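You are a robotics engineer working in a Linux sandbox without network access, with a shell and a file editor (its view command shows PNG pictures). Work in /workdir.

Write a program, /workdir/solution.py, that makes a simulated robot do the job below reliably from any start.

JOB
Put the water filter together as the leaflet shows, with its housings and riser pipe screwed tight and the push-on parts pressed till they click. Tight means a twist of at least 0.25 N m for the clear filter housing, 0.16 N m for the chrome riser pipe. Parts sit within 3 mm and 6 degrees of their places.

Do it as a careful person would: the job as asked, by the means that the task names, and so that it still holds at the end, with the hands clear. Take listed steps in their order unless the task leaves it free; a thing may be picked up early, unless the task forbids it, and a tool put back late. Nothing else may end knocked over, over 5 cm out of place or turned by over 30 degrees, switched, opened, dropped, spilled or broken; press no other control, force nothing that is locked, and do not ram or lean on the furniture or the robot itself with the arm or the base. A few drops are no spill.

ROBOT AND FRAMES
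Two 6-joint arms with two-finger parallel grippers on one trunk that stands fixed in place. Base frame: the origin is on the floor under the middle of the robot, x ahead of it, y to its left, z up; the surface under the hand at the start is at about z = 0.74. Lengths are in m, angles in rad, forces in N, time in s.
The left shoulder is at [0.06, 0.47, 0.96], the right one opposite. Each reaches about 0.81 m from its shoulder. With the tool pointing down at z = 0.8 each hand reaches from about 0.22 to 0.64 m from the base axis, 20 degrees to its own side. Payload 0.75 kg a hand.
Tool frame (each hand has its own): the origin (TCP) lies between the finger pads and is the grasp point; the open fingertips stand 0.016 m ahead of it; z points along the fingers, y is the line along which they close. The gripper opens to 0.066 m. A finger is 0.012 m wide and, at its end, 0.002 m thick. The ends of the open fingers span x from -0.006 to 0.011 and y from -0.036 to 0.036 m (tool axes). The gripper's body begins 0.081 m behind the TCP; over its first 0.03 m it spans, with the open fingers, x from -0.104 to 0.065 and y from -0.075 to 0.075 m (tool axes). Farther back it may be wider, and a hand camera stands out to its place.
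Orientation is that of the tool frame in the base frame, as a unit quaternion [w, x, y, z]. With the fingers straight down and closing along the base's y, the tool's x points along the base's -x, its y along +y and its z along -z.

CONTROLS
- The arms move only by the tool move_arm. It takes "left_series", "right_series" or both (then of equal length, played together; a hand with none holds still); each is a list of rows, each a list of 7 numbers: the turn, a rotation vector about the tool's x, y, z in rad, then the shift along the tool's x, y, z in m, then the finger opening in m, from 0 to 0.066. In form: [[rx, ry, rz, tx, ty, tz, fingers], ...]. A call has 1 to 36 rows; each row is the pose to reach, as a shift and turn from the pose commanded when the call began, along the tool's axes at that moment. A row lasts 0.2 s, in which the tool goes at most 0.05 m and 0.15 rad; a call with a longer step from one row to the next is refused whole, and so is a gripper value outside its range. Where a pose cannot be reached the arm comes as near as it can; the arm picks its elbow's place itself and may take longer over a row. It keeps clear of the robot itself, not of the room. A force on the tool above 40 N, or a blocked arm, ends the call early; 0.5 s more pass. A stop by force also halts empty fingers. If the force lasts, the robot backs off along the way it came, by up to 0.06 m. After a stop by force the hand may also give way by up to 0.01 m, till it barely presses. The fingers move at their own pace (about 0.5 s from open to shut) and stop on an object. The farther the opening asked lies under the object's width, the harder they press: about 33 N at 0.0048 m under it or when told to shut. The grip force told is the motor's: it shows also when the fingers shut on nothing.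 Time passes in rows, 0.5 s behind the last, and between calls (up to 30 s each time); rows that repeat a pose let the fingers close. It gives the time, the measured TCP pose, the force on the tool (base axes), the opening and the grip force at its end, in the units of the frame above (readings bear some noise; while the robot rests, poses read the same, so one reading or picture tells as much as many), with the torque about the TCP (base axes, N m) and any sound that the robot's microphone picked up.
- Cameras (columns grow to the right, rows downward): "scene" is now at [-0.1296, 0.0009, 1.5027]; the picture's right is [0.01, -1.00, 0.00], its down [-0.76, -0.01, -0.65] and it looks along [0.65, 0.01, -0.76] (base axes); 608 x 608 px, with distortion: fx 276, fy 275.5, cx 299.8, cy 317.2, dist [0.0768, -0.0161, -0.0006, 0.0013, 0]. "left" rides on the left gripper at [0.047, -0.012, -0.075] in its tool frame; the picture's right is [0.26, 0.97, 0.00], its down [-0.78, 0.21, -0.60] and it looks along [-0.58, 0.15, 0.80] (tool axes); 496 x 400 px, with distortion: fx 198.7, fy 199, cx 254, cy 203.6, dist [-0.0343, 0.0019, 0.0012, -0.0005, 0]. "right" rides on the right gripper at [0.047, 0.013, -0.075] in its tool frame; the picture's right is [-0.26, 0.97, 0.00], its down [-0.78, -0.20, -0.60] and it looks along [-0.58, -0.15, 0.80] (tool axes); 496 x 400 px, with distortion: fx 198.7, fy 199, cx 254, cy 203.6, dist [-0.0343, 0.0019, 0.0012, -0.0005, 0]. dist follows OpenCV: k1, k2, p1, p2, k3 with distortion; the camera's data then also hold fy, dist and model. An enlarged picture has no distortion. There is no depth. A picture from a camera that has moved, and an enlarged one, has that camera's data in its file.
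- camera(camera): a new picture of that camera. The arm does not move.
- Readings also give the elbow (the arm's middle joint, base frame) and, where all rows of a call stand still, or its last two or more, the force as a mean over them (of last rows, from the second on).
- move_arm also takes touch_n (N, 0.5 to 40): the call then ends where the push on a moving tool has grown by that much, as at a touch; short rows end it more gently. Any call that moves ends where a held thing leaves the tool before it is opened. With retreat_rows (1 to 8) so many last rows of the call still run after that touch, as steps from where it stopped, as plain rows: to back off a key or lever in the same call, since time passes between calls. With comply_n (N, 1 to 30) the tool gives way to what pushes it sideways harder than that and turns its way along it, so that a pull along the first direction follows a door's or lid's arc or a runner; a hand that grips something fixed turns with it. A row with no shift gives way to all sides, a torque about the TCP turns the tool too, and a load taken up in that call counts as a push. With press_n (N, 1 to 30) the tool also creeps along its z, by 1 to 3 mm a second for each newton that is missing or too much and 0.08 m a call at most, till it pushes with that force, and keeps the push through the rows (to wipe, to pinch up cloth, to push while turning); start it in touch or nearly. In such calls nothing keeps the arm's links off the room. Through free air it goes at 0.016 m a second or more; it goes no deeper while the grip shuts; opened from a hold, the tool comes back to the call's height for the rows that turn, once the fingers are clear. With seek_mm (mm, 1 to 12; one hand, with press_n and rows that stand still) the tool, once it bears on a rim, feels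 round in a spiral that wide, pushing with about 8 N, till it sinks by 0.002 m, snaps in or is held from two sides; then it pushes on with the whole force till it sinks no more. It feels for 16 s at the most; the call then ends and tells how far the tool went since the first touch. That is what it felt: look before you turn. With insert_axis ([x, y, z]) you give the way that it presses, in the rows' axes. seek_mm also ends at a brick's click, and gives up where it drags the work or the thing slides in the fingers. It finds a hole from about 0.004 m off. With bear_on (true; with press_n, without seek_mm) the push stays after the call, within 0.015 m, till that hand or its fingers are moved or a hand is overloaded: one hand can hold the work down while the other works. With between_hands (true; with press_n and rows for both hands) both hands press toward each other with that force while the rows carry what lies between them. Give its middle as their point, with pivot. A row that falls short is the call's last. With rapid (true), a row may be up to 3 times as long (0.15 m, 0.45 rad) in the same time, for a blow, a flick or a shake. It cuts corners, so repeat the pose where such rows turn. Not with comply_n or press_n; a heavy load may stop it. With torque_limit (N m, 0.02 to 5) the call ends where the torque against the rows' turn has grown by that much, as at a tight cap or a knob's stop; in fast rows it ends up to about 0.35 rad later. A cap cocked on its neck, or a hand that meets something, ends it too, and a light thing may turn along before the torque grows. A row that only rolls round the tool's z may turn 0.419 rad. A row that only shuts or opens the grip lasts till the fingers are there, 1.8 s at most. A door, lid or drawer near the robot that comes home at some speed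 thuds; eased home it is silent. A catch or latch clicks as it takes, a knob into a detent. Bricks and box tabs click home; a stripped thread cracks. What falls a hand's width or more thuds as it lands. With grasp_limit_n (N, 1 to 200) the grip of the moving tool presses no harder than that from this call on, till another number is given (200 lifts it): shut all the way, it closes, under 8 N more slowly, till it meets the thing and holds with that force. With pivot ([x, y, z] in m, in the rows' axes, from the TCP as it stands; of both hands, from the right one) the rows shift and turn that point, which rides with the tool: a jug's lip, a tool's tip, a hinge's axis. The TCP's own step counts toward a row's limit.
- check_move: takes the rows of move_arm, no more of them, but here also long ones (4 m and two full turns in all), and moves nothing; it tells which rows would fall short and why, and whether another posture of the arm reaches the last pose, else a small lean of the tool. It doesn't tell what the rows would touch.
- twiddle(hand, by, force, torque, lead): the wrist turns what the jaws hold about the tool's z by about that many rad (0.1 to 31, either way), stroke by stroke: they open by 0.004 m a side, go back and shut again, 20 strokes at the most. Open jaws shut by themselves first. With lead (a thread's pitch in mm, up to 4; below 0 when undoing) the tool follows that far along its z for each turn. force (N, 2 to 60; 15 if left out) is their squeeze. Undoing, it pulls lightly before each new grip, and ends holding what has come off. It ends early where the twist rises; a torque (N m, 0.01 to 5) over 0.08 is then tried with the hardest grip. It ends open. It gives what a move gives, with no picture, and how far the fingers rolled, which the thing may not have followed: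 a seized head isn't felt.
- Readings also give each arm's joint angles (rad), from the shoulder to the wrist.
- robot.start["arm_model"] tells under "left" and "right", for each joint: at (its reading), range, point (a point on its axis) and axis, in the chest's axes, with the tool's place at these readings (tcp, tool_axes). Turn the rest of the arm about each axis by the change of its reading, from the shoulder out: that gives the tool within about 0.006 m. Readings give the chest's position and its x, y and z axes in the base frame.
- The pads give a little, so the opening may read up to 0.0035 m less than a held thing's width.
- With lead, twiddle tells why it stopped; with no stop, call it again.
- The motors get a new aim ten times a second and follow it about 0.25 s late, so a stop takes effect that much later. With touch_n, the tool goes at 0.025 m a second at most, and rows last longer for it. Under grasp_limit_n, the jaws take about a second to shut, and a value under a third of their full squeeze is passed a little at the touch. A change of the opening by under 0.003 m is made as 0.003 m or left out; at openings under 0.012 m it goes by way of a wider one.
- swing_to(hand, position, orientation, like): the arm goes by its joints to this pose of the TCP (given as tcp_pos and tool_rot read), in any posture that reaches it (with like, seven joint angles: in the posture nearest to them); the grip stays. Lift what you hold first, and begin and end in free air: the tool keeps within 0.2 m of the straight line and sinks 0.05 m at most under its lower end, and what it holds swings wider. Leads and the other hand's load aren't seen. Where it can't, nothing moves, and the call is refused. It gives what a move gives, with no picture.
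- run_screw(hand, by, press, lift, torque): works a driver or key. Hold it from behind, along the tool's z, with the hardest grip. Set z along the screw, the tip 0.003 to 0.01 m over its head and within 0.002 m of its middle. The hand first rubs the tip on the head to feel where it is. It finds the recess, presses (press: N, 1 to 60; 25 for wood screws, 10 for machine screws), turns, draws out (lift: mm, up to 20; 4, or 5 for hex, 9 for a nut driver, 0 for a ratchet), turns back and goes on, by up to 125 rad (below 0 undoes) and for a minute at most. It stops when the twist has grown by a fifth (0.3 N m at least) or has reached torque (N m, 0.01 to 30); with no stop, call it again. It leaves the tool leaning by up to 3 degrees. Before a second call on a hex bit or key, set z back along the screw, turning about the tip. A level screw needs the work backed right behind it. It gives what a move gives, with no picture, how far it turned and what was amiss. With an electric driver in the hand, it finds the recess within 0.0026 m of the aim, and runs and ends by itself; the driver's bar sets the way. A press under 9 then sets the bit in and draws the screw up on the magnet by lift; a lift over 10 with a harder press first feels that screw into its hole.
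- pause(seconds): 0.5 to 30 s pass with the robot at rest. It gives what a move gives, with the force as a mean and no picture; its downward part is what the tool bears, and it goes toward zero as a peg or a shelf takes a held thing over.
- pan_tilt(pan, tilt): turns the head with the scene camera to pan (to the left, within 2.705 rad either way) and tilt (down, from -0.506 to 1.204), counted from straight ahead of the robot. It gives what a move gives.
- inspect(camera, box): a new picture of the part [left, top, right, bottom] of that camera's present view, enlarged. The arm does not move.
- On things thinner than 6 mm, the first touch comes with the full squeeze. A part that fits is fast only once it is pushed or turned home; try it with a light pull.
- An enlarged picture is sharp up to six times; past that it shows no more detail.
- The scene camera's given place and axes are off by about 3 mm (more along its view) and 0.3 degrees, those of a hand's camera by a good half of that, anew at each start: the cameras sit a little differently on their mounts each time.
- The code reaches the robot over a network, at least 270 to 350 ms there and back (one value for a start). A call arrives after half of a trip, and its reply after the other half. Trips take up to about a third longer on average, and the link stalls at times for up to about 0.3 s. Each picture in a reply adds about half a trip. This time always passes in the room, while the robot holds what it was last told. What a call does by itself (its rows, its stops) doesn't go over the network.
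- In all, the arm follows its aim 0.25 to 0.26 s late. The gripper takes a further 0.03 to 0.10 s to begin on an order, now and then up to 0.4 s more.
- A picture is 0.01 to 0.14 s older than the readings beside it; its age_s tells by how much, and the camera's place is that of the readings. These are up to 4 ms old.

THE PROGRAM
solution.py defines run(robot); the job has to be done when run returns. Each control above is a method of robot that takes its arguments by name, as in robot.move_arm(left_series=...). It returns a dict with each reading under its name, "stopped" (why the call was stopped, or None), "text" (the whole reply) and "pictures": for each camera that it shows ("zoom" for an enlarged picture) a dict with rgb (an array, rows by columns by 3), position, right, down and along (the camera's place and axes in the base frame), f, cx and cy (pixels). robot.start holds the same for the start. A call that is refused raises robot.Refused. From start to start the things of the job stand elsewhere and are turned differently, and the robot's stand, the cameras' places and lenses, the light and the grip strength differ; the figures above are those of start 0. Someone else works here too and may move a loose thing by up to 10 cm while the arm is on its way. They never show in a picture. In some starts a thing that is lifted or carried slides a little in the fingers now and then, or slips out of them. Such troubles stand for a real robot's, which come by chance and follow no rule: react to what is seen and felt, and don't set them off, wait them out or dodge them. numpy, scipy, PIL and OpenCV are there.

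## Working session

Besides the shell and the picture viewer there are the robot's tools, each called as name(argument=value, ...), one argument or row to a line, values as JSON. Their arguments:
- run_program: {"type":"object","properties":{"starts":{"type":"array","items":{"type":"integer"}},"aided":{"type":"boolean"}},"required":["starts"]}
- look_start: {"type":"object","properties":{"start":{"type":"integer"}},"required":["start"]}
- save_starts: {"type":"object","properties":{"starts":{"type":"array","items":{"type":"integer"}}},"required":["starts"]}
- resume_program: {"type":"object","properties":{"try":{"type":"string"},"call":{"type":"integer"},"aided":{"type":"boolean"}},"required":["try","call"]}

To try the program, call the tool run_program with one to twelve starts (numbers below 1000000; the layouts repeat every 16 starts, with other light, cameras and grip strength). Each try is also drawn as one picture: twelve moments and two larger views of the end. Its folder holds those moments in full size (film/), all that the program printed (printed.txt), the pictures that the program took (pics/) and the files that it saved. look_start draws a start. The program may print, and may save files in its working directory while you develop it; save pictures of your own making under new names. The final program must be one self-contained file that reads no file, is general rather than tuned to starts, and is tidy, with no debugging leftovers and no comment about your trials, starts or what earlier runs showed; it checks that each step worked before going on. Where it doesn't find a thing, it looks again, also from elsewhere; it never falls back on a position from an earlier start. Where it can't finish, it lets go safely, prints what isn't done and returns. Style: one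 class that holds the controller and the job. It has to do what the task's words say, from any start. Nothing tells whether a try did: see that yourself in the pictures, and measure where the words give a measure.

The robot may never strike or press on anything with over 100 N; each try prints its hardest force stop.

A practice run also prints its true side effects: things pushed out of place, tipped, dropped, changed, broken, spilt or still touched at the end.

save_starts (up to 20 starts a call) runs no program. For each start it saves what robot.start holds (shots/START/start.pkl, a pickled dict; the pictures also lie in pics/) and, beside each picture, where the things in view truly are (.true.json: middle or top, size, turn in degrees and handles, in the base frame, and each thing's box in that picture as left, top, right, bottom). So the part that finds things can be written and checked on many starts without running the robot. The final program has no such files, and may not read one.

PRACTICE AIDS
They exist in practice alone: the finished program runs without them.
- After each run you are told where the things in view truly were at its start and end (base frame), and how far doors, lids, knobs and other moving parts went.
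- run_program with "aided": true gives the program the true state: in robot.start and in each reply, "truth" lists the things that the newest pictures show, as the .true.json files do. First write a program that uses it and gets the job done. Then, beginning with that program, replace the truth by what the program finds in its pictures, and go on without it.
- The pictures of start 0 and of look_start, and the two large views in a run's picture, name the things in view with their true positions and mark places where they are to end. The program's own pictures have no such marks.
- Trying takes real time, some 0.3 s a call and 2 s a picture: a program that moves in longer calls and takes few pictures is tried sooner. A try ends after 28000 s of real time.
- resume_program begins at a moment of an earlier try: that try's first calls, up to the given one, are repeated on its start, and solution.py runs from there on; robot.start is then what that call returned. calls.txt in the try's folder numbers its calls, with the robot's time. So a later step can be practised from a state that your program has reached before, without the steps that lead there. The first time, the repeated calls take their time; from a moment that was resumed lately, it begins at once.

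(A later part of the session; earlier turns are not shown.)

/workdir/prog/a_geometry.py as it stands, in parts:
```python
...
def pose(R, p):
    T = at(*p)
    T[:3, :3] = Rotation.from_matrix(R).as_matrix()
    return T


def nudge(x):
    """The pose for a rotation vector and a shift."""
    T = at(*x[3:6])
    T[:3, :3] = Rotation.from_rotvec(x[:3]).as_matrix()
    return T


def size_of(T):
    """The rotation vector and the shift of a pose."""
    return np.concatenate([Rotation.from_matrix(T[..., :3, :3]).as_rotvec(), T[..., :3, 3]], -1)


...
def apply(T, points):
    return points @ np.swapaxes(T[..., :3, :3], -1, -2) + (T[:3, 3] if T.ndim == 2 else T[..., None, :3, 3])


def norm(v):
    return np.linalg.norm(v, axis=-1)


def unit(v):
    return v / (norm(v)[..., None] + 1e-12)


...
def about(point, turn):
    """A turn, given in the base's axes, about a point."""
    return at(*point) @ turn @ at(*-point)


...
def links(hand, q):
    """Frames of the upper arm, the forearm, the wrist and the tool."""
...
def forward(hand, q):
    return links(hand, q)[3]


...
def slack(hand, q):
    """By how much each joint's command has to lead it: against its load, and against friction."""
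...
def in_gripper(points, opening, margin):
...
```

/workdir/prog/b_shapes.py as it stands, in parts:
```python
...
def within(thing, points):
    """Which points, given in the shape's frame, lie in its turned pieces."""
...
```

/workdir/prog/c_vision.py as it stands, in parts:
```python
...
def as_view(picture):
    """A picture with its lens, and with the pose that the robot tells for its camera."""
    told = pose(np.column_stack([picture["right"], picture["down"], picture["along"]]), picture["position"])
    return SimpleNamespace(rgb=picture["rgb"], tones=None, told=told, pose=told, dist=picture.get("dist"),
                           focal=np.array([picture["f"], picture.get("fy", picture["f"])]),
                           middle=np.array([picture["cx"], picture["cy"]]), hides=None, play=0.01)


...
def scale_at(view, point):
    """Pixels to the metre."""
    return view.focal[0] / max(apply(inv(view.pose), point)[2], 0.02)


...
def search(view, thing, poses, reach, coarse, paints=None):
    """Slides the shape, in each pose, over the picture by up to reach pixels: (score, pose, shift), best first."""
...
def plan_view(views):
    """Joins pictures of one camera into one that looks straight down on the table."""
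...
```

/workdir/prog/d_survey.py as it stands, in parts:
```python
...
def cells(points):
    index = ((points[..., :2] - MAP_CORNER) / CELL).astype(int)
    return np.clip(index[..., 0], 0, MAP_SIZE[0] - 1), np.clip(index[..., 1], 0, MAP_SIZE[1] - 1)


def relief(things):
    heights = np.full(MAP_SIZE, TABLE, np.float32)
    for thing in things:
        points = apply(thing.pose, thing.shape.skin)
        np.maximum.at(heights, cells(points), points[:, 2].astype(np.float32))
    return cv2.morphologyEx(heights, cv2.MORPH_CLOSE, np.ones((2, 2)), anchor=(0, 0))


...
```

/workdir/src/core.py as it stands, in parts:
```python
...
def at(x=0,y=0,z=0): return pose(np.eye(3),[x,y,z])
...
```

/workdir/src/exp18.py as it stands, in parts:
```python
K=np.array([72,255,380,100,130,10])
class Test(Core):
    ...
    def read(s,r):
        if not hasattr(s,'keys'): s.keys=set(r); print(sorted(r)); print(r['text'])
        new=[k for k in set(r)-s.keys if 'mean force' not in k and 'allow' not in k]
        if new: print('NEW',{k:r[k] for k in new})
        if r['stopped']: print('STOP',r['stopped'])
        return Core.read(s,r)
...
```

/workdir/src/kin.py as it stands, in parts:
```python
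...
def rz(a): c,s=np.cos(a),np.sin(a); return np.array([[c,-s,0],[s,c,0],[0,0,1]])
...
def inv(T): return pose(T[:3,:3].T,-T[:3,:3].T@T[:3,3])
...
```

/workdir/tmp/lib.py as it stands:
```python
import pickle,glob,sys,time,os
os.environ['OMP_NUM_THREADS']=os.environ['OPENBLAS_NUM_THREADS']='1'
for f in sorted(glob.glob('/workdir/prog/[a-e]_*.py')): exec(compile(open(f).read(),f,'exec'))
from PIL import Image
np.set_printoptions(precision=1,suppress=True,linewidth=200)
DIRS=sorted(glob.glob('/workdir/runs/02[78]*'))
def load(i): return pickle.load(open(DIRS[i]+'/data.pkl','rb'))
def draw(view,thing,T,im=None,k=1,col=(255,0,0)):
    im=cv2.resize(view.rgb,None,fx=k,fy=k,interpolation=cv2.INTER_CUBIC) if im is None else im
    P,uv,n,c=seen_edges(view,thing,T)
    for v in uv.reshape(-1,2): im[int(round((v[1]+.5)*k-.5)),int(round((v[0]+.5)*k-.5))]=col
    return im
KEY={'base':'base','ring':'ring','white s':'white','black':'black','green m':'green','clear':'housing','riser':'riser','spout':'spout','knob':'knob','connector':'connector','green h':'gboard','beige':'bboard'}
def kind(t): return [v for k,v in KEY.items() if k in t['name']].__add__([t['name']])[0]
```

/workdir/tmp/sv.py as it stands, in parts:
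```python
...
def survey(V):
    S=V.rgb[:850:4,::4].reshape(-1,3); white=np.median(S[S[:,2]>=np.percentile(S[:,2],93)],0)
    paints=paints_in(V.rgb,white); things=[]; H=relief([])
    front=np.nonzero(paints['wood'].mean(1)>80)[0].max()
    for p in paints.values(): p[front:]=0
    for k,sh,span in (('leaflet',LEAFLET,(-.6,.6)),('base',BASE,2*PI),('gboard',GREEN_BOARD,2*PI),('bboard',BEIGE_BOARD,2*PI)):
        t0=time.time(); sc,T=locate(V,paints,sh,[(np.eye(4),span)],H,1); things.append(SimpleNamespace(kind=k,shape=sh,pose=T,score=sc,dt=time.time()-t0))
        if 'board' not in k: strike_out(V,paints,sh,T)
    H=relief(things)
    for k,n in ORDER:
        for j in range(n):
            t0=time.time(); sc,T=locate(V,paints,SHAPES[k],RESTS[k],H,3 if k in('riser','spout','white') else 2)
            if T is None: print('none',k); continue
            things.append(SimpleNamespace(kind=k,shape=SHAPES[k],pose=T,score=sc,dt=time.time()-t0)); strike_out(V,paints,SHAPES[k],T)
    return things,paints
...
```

View /workdir/tmp/m.png

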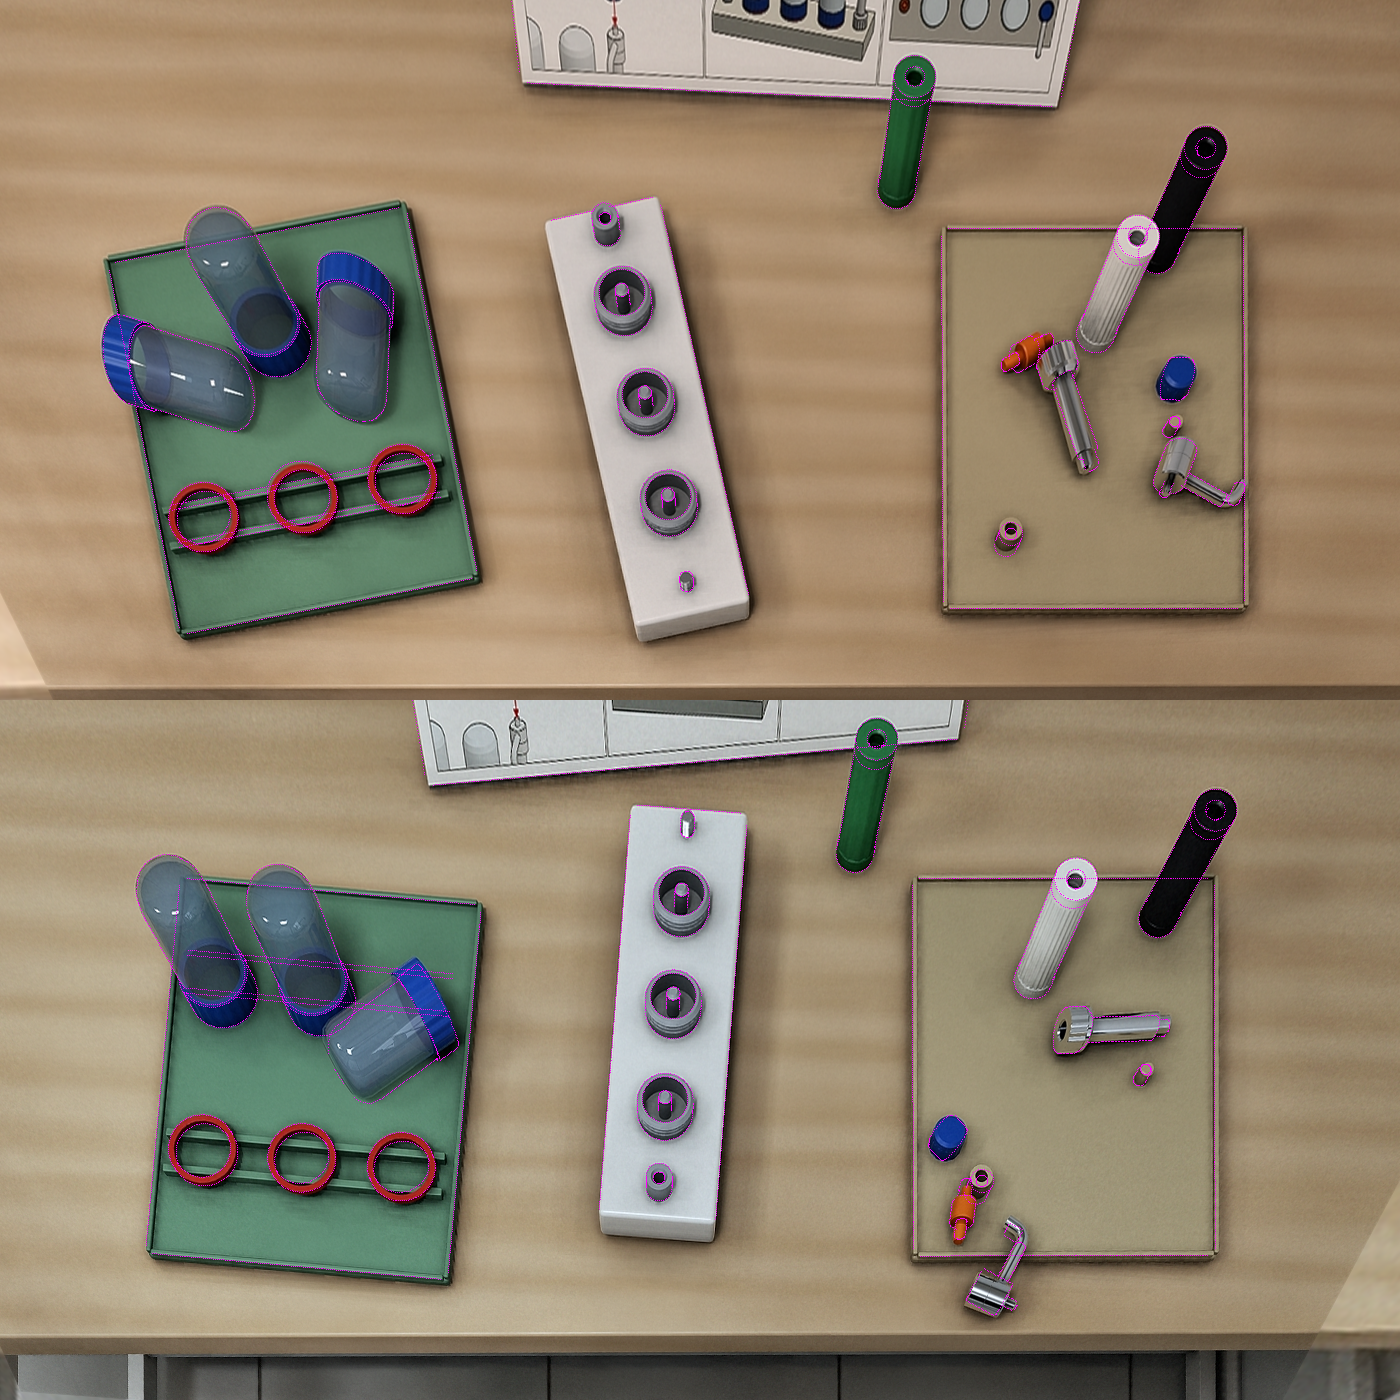

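```bash
cd /workdir && cat >> prog/d_survey.py <<'E'


SIGHT_LINE = np.r_[np.arange(1.5, 30, 1.5), np.geomspace(30, 500, 45)][:, None, None] / 1000


def blocker(eye, heights, arms, loads):
    """A test for points that the eye can't see behind the map, the arms (links, opening) and their loads."""
    def hides(points):
        probes = points + np.minimum(SIGHT_LINE, norm(eye - points)[:, None] - 0.035) * unit(eye - points)
        hit = probes[..., 2] < heights[cells(probes)] - 0.001
        hit[:2] = False
        for (upper, fore, _, tool), opening in arms:
            hit |= in_gripper(apply(inv(tool), probes), opening, 0.001)
            hit |= (abs(apply(inv(fore), probes) - [0.15, 0, 0]) < [0.2, 0.04, 0.04]).all(-1)
            hit |= (abs(apply(inv(upper), probes) - [0, 0, 0.15]) < [0.06, 0.06, 0.2]).all(-1)
        for load in loads:
            hit |= within(load.shape, apply(inv(load.pose), probes))
        return hit.any(0)
    return hides
E
sed -i "s/('gboard',GREEN_BOARD,2\*PI),('bboard',BEIGE_BOARD,2\*PI)/('gboard',GREEN_BOARD,(-.6,.6)),('bboard',BEIGE_BOARD,(-.6,.6))/" tmp/sv.py
(python3 tmp/sv.py 0 1 2 3 4 5 6 7 > tmp/a.txt & python3 tmp/sv.py 8 9 10 11 12 13 14 15 > tmp/b.txt; wait); cat tmp/a.txt tmp/b.txt | sed 's/leaf [0-9.]* //; s/ring [0-9.]*([^)]*) //; s/ring [0-9.]*([^)]*) //'
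```

```text
0 base 1.68(8,5,18;1) gboa 1.34(1,4,4;0) bboa 1.69(4,-3,2;0) ring 1.83(3,6,-1;1) hous 1.49(1,3,0;4) hous 1.45(4,5,0;3) hous 1.36(0,5,0;4) knob 1.72(0,-3,3;90) conn 1.48(3,-2,-1;2) gree 1.72(4,-1,1;0) blac 1.57(3,-3,2;0) whit 1.42(4,-3,0;0) rise 1.11(5,-5,-2;0) spou 1.08(1,-3,-2;0) 6s
1 base 1.71(3,-6,18;0) gboa 1.45(3,3,2;0) bboa 1.76(2,-2,2;0) ring 2.02(4,4,-3;0) hous 1.48(6,4,-1;2) hous 1.56(6,5,-1;4) hous 1.46(5,2,0;4) knob 2.02(-2,-1,3;91) conn 1.57(0,-3,0;2) gree 1.35(2,-3,1;1) blac 1.72(2,-4,-1;0) whit 1.39(2,-2,0;0) rise 0.99(2,-3,-4;-1) spou 1.05(-4,-6,0;1) 6s
2 base 1.86(-1,-1,16;0) gboa 1.47(-1,1,5;0) bboa 1.79(4,-3,1;0) ring 1.96(-1,1,0;1) hous 1.60(1,2,1;3) hous 1.47(-1,1,0;1) hous 1.31(1,1,1;3) knob 1.77(0,0,2;90) conn 1.61(6,-3,-3;-1) gree 1.80(2,-2,1;0) blac 1.76(6,-4,-2;0) whit 1.61(5,-3,-2;0) rise 1.20(3,-4,-3;1) spou 1.22(1,-6,-5;1) 6s
3 base 1.72(0,0,15;0) gboa 1.32(1,1,2;0) bboa 1.66(3,-1,2;0) ring 1.85(1,0,-3;1) hous 1.68(3,0,-2;0) hous 1.41(3,1,-2;3) hous 1.39(3,2,-5;1) knob 1.71(-2,2,4;91) conn 1.54(3,-1,-2;-1) gree 1.74(4,-1,-3;1) blac 1.81(2,0,0;2) whit 1.42(4,-2,-2;1) rise 1.41(3,-2,-2;0) spou 1.20(0,2,-2;0) 6s
4 base 0.40(-6,431,16;99) gboa 1.17(-96,-433,3;0) bboa 1.67(9,-434,2;0) ring 2.01(13,-431,-8;0) hous 1.44(-11,-441,23;1) hous 1.68(6,-435,3;1) hous 1.12(5,-436,5;90) knob 1.99(4,-431,3;90) conn 1.64(8,-434,-2;1) gree 1.82(6,-433,0;1) blac 1.81(7,-433,-2;1) whit 1.57(7,-433,-2;1) rise 0.85(214,510,-10;3) spou 0.78(163,32,1;-89) 6s
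5 base 1.73(-9,1,13;0) gboa 1.28(-4,-1,6;0) bboa 1.56(-5,3,3;0) ring 1.79(0,-2,0;1) hous 1.40(-4,-5,1;0) hous 1.57(-2,-2,1;1) hous 1.23(-2,-2,1;1) knob 1.87(-3,4,4;90) conn 1.43(1,4,-2;0) gree 1.75(-4,3,0;1) blac 1.76(-5,5,-1;2) whit 1.53(-8,7,-1;0) rise 1.22(-1,2,-1;-1) spou 1.10(3,0,-2;0) 6s
6 base 1.74(3,-1,14;0) gboa 1.40(-1,-5,5;0) bboa 1.59(11,-1,4;0) ring 1.79(-1,-1,0;3) hous 1.50(-1,-1,0;2) hous 1.53(-1,0,0;2) hous 1.42(-2,-1,1;2) knob 1.74(-1,4,4;90) conn 1.58(1,1,-1;-1) gree 1.85(0,1,0;1) blac 1.81(0,2,1;1) whit 1.66(0,1,0;1) rise 1.61(639,602,-8;1) spou 1.26(580,673,1;-89) 6s
7 base 1.73(-1,-9,14;-1) gboa 1.37(-1,-5,5;0) bboa 1.77(1,0,2;0) ring 1.83(1,-1,0;2) hous 1.48(0,-2,0;1) hous 1.51(0,0,1;2) hous 1.41(-1,-2,1;1) knob 1.79(-4,4,3;90) conn 1.59(0,1,-2;-1) gree 1.78(-3,1,-1;1) blac 1.77(0,1,-3;1) whit 1.34(-5,1,0;0) rise 0.65(-217,932,-8;0) spou 0.40(-129,987,2;-90) 6s
8 base 1.71(5,-3,18;0) gboa 1.49(2,3,3;0) bboa 1.99(2,-3,4;0) ring 1.97(2,5,-3;0) hous 1.69(4,3,-1;0) hous 1.55(4,3,1;4) hous 1.45(4,4,-1;2) knob 1.74(-2,-2,4;91) conn 1.73(1,-5,-1;0) gree 1.70(5,-4,2;-1) blac 1.74(5,-2,1;0) whit 1.59(9,-5,0;1) rise 1.06(5,-3,0;0) spou 1.05(3,-5,0;-1) 6s
9 base 1.75(-2,-6,16;0) gboa 1.29(2,-2,3;0) bboa 1.78(2,-1,3;0) ring 2.06(2,0,-3;1) hous 1.52(2,-1,0;2) hous 1.56(1,-1,0;2) hous 1.47(2,-1,0;2) knob 1.76(-2,2,4;91) conn 1.46(1,-1,-1;0) gree 1.82(2,-1,0;1) blac 1.86(2,-1,-2;1) whit 1.55(0,-1,1;1) rise 1.37(3,-2,-3;2) spou 1.17(3,3,-1;-1) 6s
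10 base 1.70(-4,2,14;1) gboa 1.43(3,0,1;0) bboa 1.69(4,0,1;0) ring 1.82(2,-1,-4;2) hous 1.52(0,-2,-4;3) hous 1.45(-1,-1,-3;2) hous 1.45(2,0,-3;2) knob 1.87(-1,3,1;90) conn 1.58(2,0,-3;0) gree 1.77(0,2,-1;1) blac 1.74(-1,1,0;2) whit 1.52(-2,2,0;0) rise 1.33(2,1,-3;0) spou 1.21(0,0,-3;0) 6s
11 base 1.75(0,3,14;-1) gboa 1.55(4,1,3;0) bboa 1.63(-1,1,2;0) ring 1.81(5,2,-2;1) hous 1.72(4,2,-1;0) hous 1.43(4,1,-1;2) hous 0.93(4,1,-1;2) knob 1.96(-6,4,3;90) conn 1.42(-2,3,-3;0) gree 1.81(-5,2,-1;1) blac 1.85(-2,2,-2;1) whit 1.69(-1,2,-2;1) rise 1.12(-2,1,-2;0) spou 1.08(-16,8,12;0) 6s
12 base 1.76(4,-4,17;0) gboa 1.35(-3,1,7;0) bboa 1.81(3,-3,2;0) ring 1.94(-1,1,2;1) hous 1.55(0,2,3;3) hous 1.54(-4,1,3;3) hous 1.53(0,1,3;3) knob 1.77(-1,0,3;91) conn 1.55(4,-4,-2;0) gree 1.84(3,-1,1;0) blac 1.79(3,-1,0;0) whit 1.60(4,-2,1;0) rise 0.82(-80,965,-8;0) spou 0.61(-198,1049,2;-90) 6s
13 base 1.72(-4,0,14;1) gboa 1.36(-4,0,2;0) bboa 1.67(3,0,2;0) ring 1.84(0,-1,-4;1) hous 1.77(1,0,-3;0) hous 1.47(1,-1,-1;2) hous 1.46(1,0,-2;2) knob 1.72(-2,2,3;90) conn 1.65(0,0,0;-1) gree 1.80(1,0,-2;1) blac 1.86(1,1,-2;1) whit 1.47(-2,2,0;1) rise 0.78(-312,1020,-8;6) spou 0.58(-164,1041,1;-90) 6s
14 base 1.68(0,4,16;0) gboa 1.29(2,3,1;0) bboa 1.84(0,-1,3;0) ring 2.12(3,3,-3;0) hous 1.49(4,4,-3;1) hous 1.50(4,2,-2;2) hous 1.43(4,3,-2;3) knob 1.69(-4,2,4;91) conn 1.50(0,0,0;0) gree 1.77(1,-1,-1;0) blac 1.76(0,-1,0;1) whit 1.57(0,-1,1;0) rise 1.14(1,-2,-2;0) spou 1.02(3,1,-2;0) 6s
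15 base 1.65(4,-1,13;0) gboa 1.47(-1,-6,3;0) bboa 1.79(4,-1,2;0) ring 1.88(-2,-3,-2;2) hous 1.67(-2,-1,-2;0) hous 1.52(-1,-1,-2;2) hous 1.09(-2,-2,-1;1) knob 1.92(-1,2,3;91) conn 1.38(4,-1,-3;1) gree 1.79(0,1,-1;1) blac 1.82(3,0,-3;1) whit 1.57(-1,2,0;1) rise 1.37(2,-1,-3;1) spou 1.04(5,-4,0;0) 6s
```

```bash
cd /workdir && cat > tmp/cal.py <<'E'
exec(open('/workdir/tmp/lib.py').read())
SLOT={'scene':3,'left':9,'right':21}
def run(i,show=True,noise=0):
    D=load(i); x=np.zeros(33); x[[13,25]]=.025
    P=np.diag(np.r_[.01,.01,.03,[.005]*3,.003,.003,.005,[.015,.012,.015,.04,.03,.04,.003,.003,.003,.0015,.0015,.002]*2]**2)
    t=[t for t in D['truth'] if kind(t)=='base'][0]; x[:3]=*t['centre'][:2],np.radians(t['yaw'])
    base=lambda x: at(x[0],x[1],TABLE)@rz(x[2])
    def cam(v,x):
        k=SLOT[v.name]
        if v.name=='scene': return rig@nudge(x[k:k+6])@inv(rig)@v.told
        return forward(v.name,v.q+x[k:k+6])@D['mount'][v.name]@nudge(x[k+6:k+12])
    V=plan_view([as_view(p) for p in [D['scene']]+D['tiles']]); V.name='scene'; rig=as_view(D['scene']).told; views=[('base',V,None,None)]
    for name,p,T,side in D['views']:
        v=as_view(p); v.name=p['name']; v.q=p['q']; views.append((name,v,T,side))
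    out=[]; log=[]
    for name,v,T,side in views:
        if name!='base': continue
        if v.name!='scene': k=SLOT[v.name]; P[k:k+6,k:k+6]+=np.eye(6)*noise**2
        v.pose=cam(v,x); B=base(x); c=apply(B,BASE.centre)
        if v.name!='scene': v.hides=blocker(v.pose[:3,3],relief([]),[(links(v.name,v.q+x[SLOT[v.name]:][:6]),.066)],[])
        H=np.array([size_of(about(-c,v.pose@inv(cam(v,x+d))@base(x+d)@inv(B)))/1e-6 for d in np.eye(33)*1e-6]).T; S0=H@P@H.T
        prior=4*S0+np.diag([.005]*3+[.001]*3)**2; ax=v.pose[:3,2]; sd=np.sqrt(np.linalg.eigvalsh(prior[3:,3:]).max()); sr=np.sqrt(ax@prior[:3,:3]@ax)
        poses=[about(c,nudge(np.r_[ax*a,0,0,0]))@B for a in np.linspace(-1,1,2*int(sr*1.5/.025)+1)*1.5*sr] if sr>.02 else [B]
        r=max((fit([v],BASE,B,prior,U,[sh]) for _,U,sh in search(v,BASE,poses,1.5*sd*scale_at(v,c),2)[:3]),key=lambda r:r.quality)
        R=r.cov*4+np.diag([.001]*3+[.0002]*3)**2; S=S0+R; K=P@H.T@inv(S); chi=r.offset@inv(S)@r.offset
        log.append('%.2f/%.0f'%(r.quality,chi))
        if r.quality>.25: x=x+K@r.offset; P=P-K@S@K.T; out.append((v,r.pose,R,c))
    res=[]
    for v,Bm,R,c in out:
        e=size_of(about(-c,cam(v,x)@inv(v.pose)@Bm@inv(base(x)))); res.append(norm(e[3:])*1e3)
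    if show: print(i,' '.join(log),'| post mm',np.array(res)); print('     L',x[9:15]*1e3,'R',x[21:27]*1e3,'gauge',(x[:2]-t['centre'][:2])*1e3)
    for name,v,T,side in views: v.pose=cam(v,x); v.arm=None if v.name=='scene' else links(v.name,v.q+x[SLOT[v.name]:][:6])
    return D,views,x,base(x)
if __name__=='__main__':
    for i in map(int,sys.argv[1:]): run(i)
E
(python3 tmp/cal.py 0 1 2 3 4 5 > tmp/a.txt & python3 tmp/cal.py 6 7 8 9 10 11 > tmp/b.txt; wait); cat tmp/a.txt tmp/b.txt
```

```text
0 0.64/2 0.56/2 0.62/4 0.63/7 0.63/2 0.63/3 0.60/1 0.63/3 0.58/1 0.56/2 0.58/0 0.53/0 0.54/6 0.58/5 0.57/51 | post mm [1.9 0.8 0.6 0.4 0.3 0.3 0.3 0.1 0.7 0.6 0.5 0.4 0.7 0.7 2.1]
     L [-7.6 -2.1  6.9  7.9 24.6 -2.9] R [ -1.2   1.9  -2.9  -4.2  40.3 -21.6] gauge [-6.   0.4]
1 0.66/2 0.50/2 0.49/1 0.50/1 0.45/1 0.53/1 0.49/0 0.53/3 0.59/2 0.60/1 0.56/1 0.57/1 0.60/1 0.62/0 0.62/3 | post mm [1.2 0.2 0.7 0.1 0.4 0.5 0.1 0.3 0.5 0.4 0.5 0.2 0.5 0.3 0.4]
     L [ -3.7  -3.3  -0.3  21.9  -0.8 -12.5] R [  0.5   2.4  -1.6 -16.5  14.1 -45.6] gauge [-0.6 -2.2]
2 0.69/1 0.57/1 0.63/1 0.60/4 0.61/2 0.57/1 0.59/1 0.63/0 0.60/6 0.63/3 0.65/7 0.60/3 0.61/5 0.61/6 0.66/62 | post mm [0.7 0.7 0.2 0.5 0.1 0.5 0.2 0.3 0.5 1.2 0.7 0.2 0.8 1.  1.9]
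     L [ 0.9 -0.7  2.5 -9.6  7.  14.9] R [ 20.6  18.8 -18.8 -56.4   3.3  13.6] gauge [-0.7  1. ]
3 0.64/0 0.58/2 0.60/2 0.57/3 0.59/2 0.57/0 0.61/2 0.53/8 0.51/9 0.53/5 0.55/9 0.54/3 0.55/2 0.55/2 | post mm [0.5 1.1 0.3 0.6 0.4 0.2 0.2 0.4 0.5 0.4 0.5 0.8 0.  0.8]
     L [  6.1   4.8 -11.9   6.5  18.6  61.9] R [ 28.2   4.3  -1.4 -93.3  23.5  46.8] gauge [-4.9 -4.3]
4 0.68/0 0.67/1 0.65/2 0.65/0 0.66/2 0.63/1 0.67/0 0.55/4 0.54/3 0.54/4 0.52/0 0.53/1 0.55/1 0.54/11 | post mm [0.3 0.4 0.1 0.2 0.3 0.4 0.3 0.3 0.4 0.4 0.5 0.5 0.3 1. ]
     L [ -1.6  -4.    2.3  19.3 -12.3   9.3] R [-20.9  -2.9   0.4  39.1  15.   -9.6] gauge [ 0.5 -2. ]
5 0.66/3 0.61/5 0.63/8 0.64/5 0.64/4 0.66/4 0.63/1 0.64/14 0.47/4 0.63/10 0.62/17 0.60/4 0.62/10 0.60/8 0.64/9 | post mm [0.1 0.7 0.3 0.8 0.4 0.5 0.4 0.9 6.9 0.9 0.4 0.3 0.4 0.8 0.8]
     L [  9.2   1.9   3.  -25.9 -35.4  26. ] R [ -0.7   1.1   1.4  -6.8 -19.3  21. ] gauge [3.9 0.1]
6 0.66/0 0.48/1 0.53/2 0.53/1 0.52/3 0.55/3 0.52/1 0.53/2 0.64/2 0.64/3 0.63/0 0.63/1 0.61/3 0.63/0 0.66/24 | post mm [1.5 0.6 0.6 0.2 0.6 0.5 0.2 0.5 0.7 0.7 0.5 0.4 0.4 0.2 1. ]
     L [ -5.5  -2.4   3.7   8.5  11.2 -25.2] R [  0.7  11.4 -15.8 -14.7  44.3  -1.4] gauge [-3.3 -0.3]
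7 0.64/2 0.61/5 0.63/3 0.64/4 0.65/1 0.64/2 0.65/1 0.65/14 0.66/9 0.64/9 0.63/3 0.63/2 0.61/1 0.63/8 | post mm [0.3 0.3 0.3 0.6 0.3 0.2 0.3 0.9 0.5 0.3 0.9 0.4 0.2 0.7]
     L [-33.1   1.5 -10.3  70.1   5.3 -20.3] R [  9.2   2.3  -4.2 -10.6 -41.4   2.6] gauge [6.5 2. ]
8 0.66/3 0.54/4 0.56/4 0.59/1 0.56/4 0.57/6 0.58/2 0.60/107 0.48/5 0.61/23 0.62/12 0.58/5 0.61/4 0.59/5 0.64/7 | post mm [1.  1.4 0.9 1.5 1.  0.8 0.7 3.  5.  1.  0.8 0.4 0.4 0.7 0.8]
     L [ 16.6   8.7 -13.8 -48.8  35.3 -44.6] R [ 18.4   4.   -0.3 -55.4  12.1  34.5] gauge [-4.1 -0.3]
9 0.64/1 0.50/4 0.61/1 0.62/3 0.62/4 0.60/1 0.62/3 0.61/3 0.46/4 0.62/10 0.64/6 0.59/3 0.60/4 0.60/1 0.65/54 | post mm [0.5 3.8 0.3 0.3 0.2 0.5 0.4 0.5 5.8 0.6 0.7 0.7 0.3 0.4 1.8]
     L [ 13.9   1.6  -5.7 -13.7 -20.5   3.3] R [ 13.    8.3 -10.  -54.7  18.7  -6.7] gauge [ 1.  -2.4]
10 0.62/1 0.38/5 0.56/10 0.54/25 0.56/8 0.55/6 0.54/8 0.57/63 0.57/9 0.54/3 0.55/1 0.50/4 0.52/6 0.54/2 0.57/8 | post mm [1.8 9.1 1.9 1.3 0.9 0.2 0.2 2.  0.9 0.4 0.4 0.7 0.3 0.8 0.8]
     L [ 12.    0.4   6.5 -33.3 -35.4 -38.3] R [ 17.1   7.1  -5.7 -48.1 -23.1  -7.5] gauge [ 2.8 -0.8]
11 0.66/1 0.53/9 0.59/2 0.58/8 0.57/1 0.58/1 0.55/0 0.60/39 0.61/7 0.59/7 0.62/2 0.63/16 0.60/29 0.63/7 | post mm [1.1 0.8 0.7 0.8 0.6 0.4 0.3 1.7 0.5 1.7 0.9 1.  1.4 1. ]
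     L [-32.9  -5.7   3.   58.7  18.9  75. ] R [  9.6  -4.4   3.5  -6.9 -43.6   8.7] gauge [2.4 3.3]
```

```bash
cd /workdir && python3 - <<'E'
s=open('tmp/cal.py').read()
s=s.replace("        poses=[about(c,nudge(np.r_[ax*a,0,0,0]))@B for a in np.linspace(-1,1,2*int(sr*1.5/.025)+1)*1.5*sr] if sr>.02 else [B]\n",
"        poses=[B]+[about(c,nudge(d))@B for d in np.random.default_rng(0).multivariate_normal(np.zeros(6),1.5*S0,int(min(40,sr**2*4000)))]\n")
s=s.replace("1.5*sd*scale_at(v,c)","1.2*sd*scale_at(v,c)").replace("        if name!='base': continue\n","        if name!='base' or (v.name!='scene' and v.q[4]<.2): continue\n")
open('tmp/cal.py','w').write(s)
E
(python3 tmp/cal.py 0 2 5 6 12 13  > tmp/a.txt & python3 tmp/cal.py  8 9 10 11 14 15 > tmp/b.txt; wait); cat tmp/a.txt tmp/b.txt
```

```text
0 0.64/2 0.60/2 0.62/5 0.63/7 0.63/1 0.60/1 0.58/2 0.56/3 0.58/0 0.53/0 0.58/2 | post mm [1.8 0.5 0.5 0.4 0.2 0.3 0.7 0.3 0.1 0.2 0.4]
     L [-7.7 -2.3  7.8  7.7 24.7 -5. ] R [ -0.5   1.1  -3.3  -3.5  39.6 -18.7] gauge [-6.   1.1]
2 0.69/1 0.57/1 0.63/1 0.60/4 0.61/2 0.59/1 0.60/6 0.63/3 0.65/7 0.60/3 0.61/8 | post mm [0.7 0.6 0.3 0.4 0.2 0.2 0.3 0.5 0.3 0.2 0.6]
     L [ 3.1 -0.8  1.6 -9.6  6.7 16. ] R [ 20.3   6.1  -1.2 -58.3  -4.2  18.9] gauge [-1.4 -0.5]
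5 0.66/3 0.62/5 0.63/8 0.64/6 0.64/4 0.63/0 0.59/4 0.63/3 0.62/4 0.60/2 0.61/3 | post mm [0.2 0.7 0.5 0.3 0.4 0.1 0.3 0.1 0.2 0.3 0.3]
     L [ 11.5  -0.3   5.3 -27.5 -36.7  30.3] R [ -0.3   1.6   1.9  -7.6 -18.7  22.9] gauge [ 3.6 -0.8]
6 0.66/0 0.48/2 0.53/2 0.53/1 0.52/3 0.52/0 0.64/2 0.64/3 0.63/0 0.63/1 0.63/1 | post mm [1.7 0.5 0.5 0.1 0.7 0.2 0.3 0.3 0.1 0.1 0.1]
     L [ -3.6   2.    0.8   8.8  13.5 -24.2] R [  2.9   5.6  -9.1 -16.4  40.8   3. ] gauge [-4.5 -0.3]
12 0.65/1 0.57/1 0.59/3 0.59/2 0.60/2 0.60/0 0.58/8 0.61/8 0.61/7 0.57/5 0.59/1 | post mm [1.8 0.8 0.7 0.2 0.1 0.1 0.3 0.4 0.6 0.3 0.5]
     L [  7.8   1.5  -2.6  22.6 -18.    6.6] R [-29.9  -6.9   9.1  28.2  59.4   8.5] gauge [-4.1 -8.1]
13 0.64/1 0.58/6 0.52/4 0.54/7 0.59/2 0.55/1 0.59/13 0.66/12 0.66/2 0.59/4 0.62/2 | post mm [0.2 0.6 0.2 0.8 0.4 0.2 1.  0.4 0.5 0.4 0.3]
     L [ 15.6   2.9  -0.   -2.2 -16.7 -83.3] R [-28.3  -6.4   3.6  34.6  69.2 -52.2] gauge [-4.1 -5.8]
8 0.66/3 0.54/4 0.56/4 0.59/1 0.56/4 0.58/1 0.60/5 0.61/2 0.62/6 0.58/2 0.59/4 | post mm [1.  0.9 0.6 0.4 0.4 0.3 0.2 0.2 0.1 0.1 0.3]
     L [ 19.3  10.8 -17.1 -46.3  36.4 -42.1] R [ 18.4  -1.5   8.5 -56.8   9.2  35.3] gauge [-5.6 -1.9]
9 0.64/1 0.58/4 0.61/0 0.62/4 0.62/3 0.62/1 0.59/3 0.62/2 0.64/2 0.59/0 0.60/1 | post mm [0.9 0.7 0.4 0.3 0.1 0.3 0.3 0.2 0.2 0.1 0.2]
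     L [ 14.5   1.9  -6.  -13.7 -19.8   8.7] R [ 14.1   4.9  -6.4 -56.6  16.7  -8.9] gauge [ 0.7 -2.3]
10 0.62/1 0.52/6 0.56/8 0.55/1 0.55/2 0.54/4 0.57/8 0.54/3 0.55/1 0.50/2 0.54/1 | post mm [1.8 0.3 0.6 1.  0.3 0.2 0.8 0.1 0.2 0.6 0.7]
     L [ 12.9   7.2  -0.9 -36.3 -31.4 -34.3] R [ 17.8   8.6  -8.  -49.2 -21.9  -6.8] gauge [ 2.9 -0.8]
11 0.66/1 0.42/14 0.59/8 0.58/24 0.57/4 0.55/4 0.61/9 0.59/9 0.61/3 0.60/1 | post mm [0.6 3.2 0.5 0.6 0.6 0.5 0.3 0.8 0.2 0.3]
     L [-32.5  -9.6   9.3  60.3  17.3  77.6] R [ 13.9  -1.9   0.3  -8.  -42.3   7.7] gauge [0.9 4.1]
14 0.61/0 0.59/3 0.59/5 0.59/4 0.59/3 0.58/4 0.54/4 0.57/6 0.58/3 0.57/2 0.57/3 | post mm [1.3 0.5 1.  0.6 0.2 0.3 0.5 0.4 0.4 0.2 0.3]
     L [-17.2   5.   -5.3  11.4  58.5 -47. ] R [ 12.2   6.  -10.9   8.3  -5.9 -52.2] gauge [-2.3  4.6]
15 0.65/1 0.59/19 0.63/8 0.60/10 0.59/6 0.60/5 0.55/14 0.55/13 0.53/14 0.56/20 0.54/13 | post mm [2.6 1.3 1.  1.4 0.9 0.5 0.7 1.4 0.7 0.3 0.6]
     L [  33.7    1.3    4.2  -21.2 -100.   -32.8] R [-39.7  -6.5   7.7  49.2  30.5  77.3] gauge [ 5.9 -7.5]
```

```bash
cd /workdir && sed -i 's/\[.015,.012,.015,.04,.03,.04,/[.025,.01,.012,.045,.045,.045,/; s/x\[\[13,25\]\]=.025/x[[13,25]]=.005/; s/return D,views,x,base(x)/return D,views,x,base(x),out/' tmp/cal.py && cat > tmp/cal2.py <<'E'
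__name__='x'; exec(open('/workdir/tmp/cal.py').read())
from scipy.optimize import least_squares
def load_(h,q):
    return slack(h,q)[0]
for i in map(int,sys.argv[1:]):
    D,views,x,B,out=run(i,True); rig=as_view(D['scene']).told
    M=[(v,inv(v.pose)@B,) for v,Bm,R,c in out]
    # redo the measurement from the final estimate
    M=[]
    for v,Bm,R,c in out:
        r=fit([v],BASE,B,np.diag([.02]*3+[.004]*3)**2); M.append((v,r.pose,np.linalg.cholesky(inv(r.cov*4+np.diag([.001]*3+[.0002]*3)**2)).T,r.centre,v.pose.copy()))
    sig0=np.r_[.02,.02,.05,[.005]*3,.003,.003,.005,[.025,.01,.012,.045,.045,.045,.003,.003,.003,.0015,.0015,.002]*2]
    for name,ex in (('plain',[1e-9]*18),('tool',[.03]*3+[.005]*3+[1e-9]*12),('foot',[1e-9]*6+[.01]*3+[.004]*3+[1e-9]*6),('load',[1e-9]*12+[2]*6)):
        sig=np.r_[sig0,ex,ex]; x0=np.zeros(len(sig)); x0[:3]=x[:3]
        def cam(v,y):
            k=SLOT[v.name]
            if v.name=='scene': return rig@nudge(y[k:k+6])@inv(rig)@v.told
            e=y[33+18*(v.name=='right'):][:18]
            return about(SHOULDER[v.name],nudge(e[6:12]))@forward(v.name,v.q+y[k:k+6]+e[12:]*slack(v.name,v.q)[0])@nudge(e[:6])@D['mount'][v.name]@nudge(y[k+6:k+12])
        def f(u):
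            y=x0+u*sig; b=at(y[0],y[1],TABLE)@rz(y[2])
            return np.r_[np.concatenate([W@size_of(about(-c,P@inv(cam(v,y))@b@inv(Bm))) for v,Bm,W,c,P in M]),u]
        u=np.zeros(len(sig)); u[:33]=(x-x0[:33])/sig0; r=least_squares(f,u,max_nfev=4); n=6*len(M); y=x0+r.x*sig
        print('   ',name,'data %.0f prior %.0f n %d'%((r.fun[:n]**2).sum(),(r.fun[n:]**2).sum(),n),y[9:15]*1e3,y[33:51][np.array(ex)>1e-8]*(1 if name=='load' else 1e3))
E
(python3 tmp/cal2.py 15 8  > tmp/a.txt & python3 tmp/cal2.py  11 13 > tmp/b.txt; wait); cat tmp/a.txt tmp/b.txt
```

```text
15 0.65/1 0.59/8 0.63/5 0.60/9 0.59/6 0.60/4 0.55/10 0.56/12 0.53/13 0.56/17 0.54/7 | post mm [2.6 1.1 0.8 1.2 0.8 0.3 0.5 1.6 0.7 0.2 0.4]
     L [  33.6   -0.6    6.1  -21.  -101.   -33.6] R [-39.6  -7.1   8.5  48.5  29.7  77.6] gauge [ 5.9 -7.5]
    plain data 24 prior 42 n 66 [  31.7    0.2    2.3  -20.4 -100.3  -35.7] []
    tool data 23 prior 34 n 66 [  31.7    0.1    2.5  -20.4 -100.3  -24.5] [-1.1 -3.1 10.9  0.4 -1.5 -0.1]
    foot data 12 prior 34 n 66 [ 11.4  -4.   -1.6 -19.5 -97.8 -43.3] [-0.1  5.5 -1.8 -7.9 -0.5 -1.9]
    load data 19 prior 43 n 66 [ 30.4   0.8   5.6 -19.7 -98.3 -37.3] [-0.  -0.1  1.2 -0.4 -0.2  0.5]
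8 0.66/3 0.54/3 0.56/4 0.59/2 0.56/4 0.58/1 0.60/4 0.61/1 0.62/6 0.58/2 0.59/5 | post mm [1.  0.8 0.7 0.4 0.4 0.3 0.1 0.2 0.1 0.1 0.4]
     L [ 19.3   9.7 -15.3 -46.1  36.1 -42.8] R [ 19.2  -1.5   8.4 -57.    9.   36.7] gauge [-5.8 -1.5]
    plain data 14 prior 16 n 66 [ 17.9   8.1 -12.8 -46.5  35.1 -43.2] []
    tool data 13 prior 10 n 66 [ 19.    4.8  -9.9 -46.3  32.1 -29.7] [ 1.6  4.8 13.2 -1.7 -1.2  3.3]
    foot data 7 prior 15 n 66 [ 11.6   4.7 -10.  -47.4  35.3 -49.5] [-0.7  5.6 -1.8  0.7 -2.6  0.7]
    load data 11 prior 15 n 66 [ 15.5   0.   -5.7 -46.6  36.1 -43.4] [-0.  -0.4  1.3  0.2  0.2 -0.3]
11 0.66/1 0.53/6 0.59/3 0.58/7 0.57/1 0.55/1 0.61/6 0.59/6 0.62/2 0.60/1 | post mm [0.7 0.4 0.5 0.2 0.1 0.2 0.2 0.8 0.2 0.3]
     L [-33.6  -6.    5.3  59.5  19.1  77.2] R [ 13.3  -2.1   0.1  -8.1 -42.6   7.9] gauge [1.5 4.2]
    plain data 12 prior 21 n 60 [-33.6  -2.8   0.1  59.6  20.8  76.5] []
    tool data 10 prior 12 n 60 [-31.3  -2.3  -0.9  59.4  21.   52.3] [  8.8  -3.8 -23.3  -0.8  -0.4   0.7]
    foot data 6 prior 16 n 60 [-20.3  -0.4  -0.3  59.4  20.6  76.1] [-7.1  0.1  3.3  3.5  3.1 -1.6]
    load data 12 prior 20 n 60 [-32.5   1.2  -2.8  59.6  21.6  76.6] [-0.   0.1 -0.   0.3  0.4  0. ]
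13 0.64/1 0.58/3 0.52/5 0.54/3 0.59/2 0.55/1 0.59/8 0.66/12 0.66/2 0.59/6 0.62/3 | post mm [0.3 0.5 0.1 0.8 0.4 0.1 1.1 0.4 0.6 0.5 0.4]
     L [ 15.1   1.8   1.6  -1.8 -17.2 -85.1] R [-27.8  -5.4   2.1  34.8  69.6 -51.7] gauge [-4.1 -5.3]
    plain data 18 prior 26 n 66 [ 14.3   1.2   2.3  -1.6 -17.  -88.3] []
    tool data 15 prior 15 n 66 [ 14.7   2.5   1.1  -1.6 -16.3 -60.3] [-3.4 -6.2 26.8 -2.4  0.1  0.3]
    foot data 11 prior 21 n 66 [  7.8   2.4  -0.6  -1.6 -16.7 -85.8] [ 2.5 -1.1 -1.2 -3.8  1.1  0.7]
    load data 14 prior 25 n 66 [ 12.1  -0.9  -0.5  -1.4 -18.4 -90. ] [ 0.  -0.  -0.9  0.3  0.2 -0.1]
```

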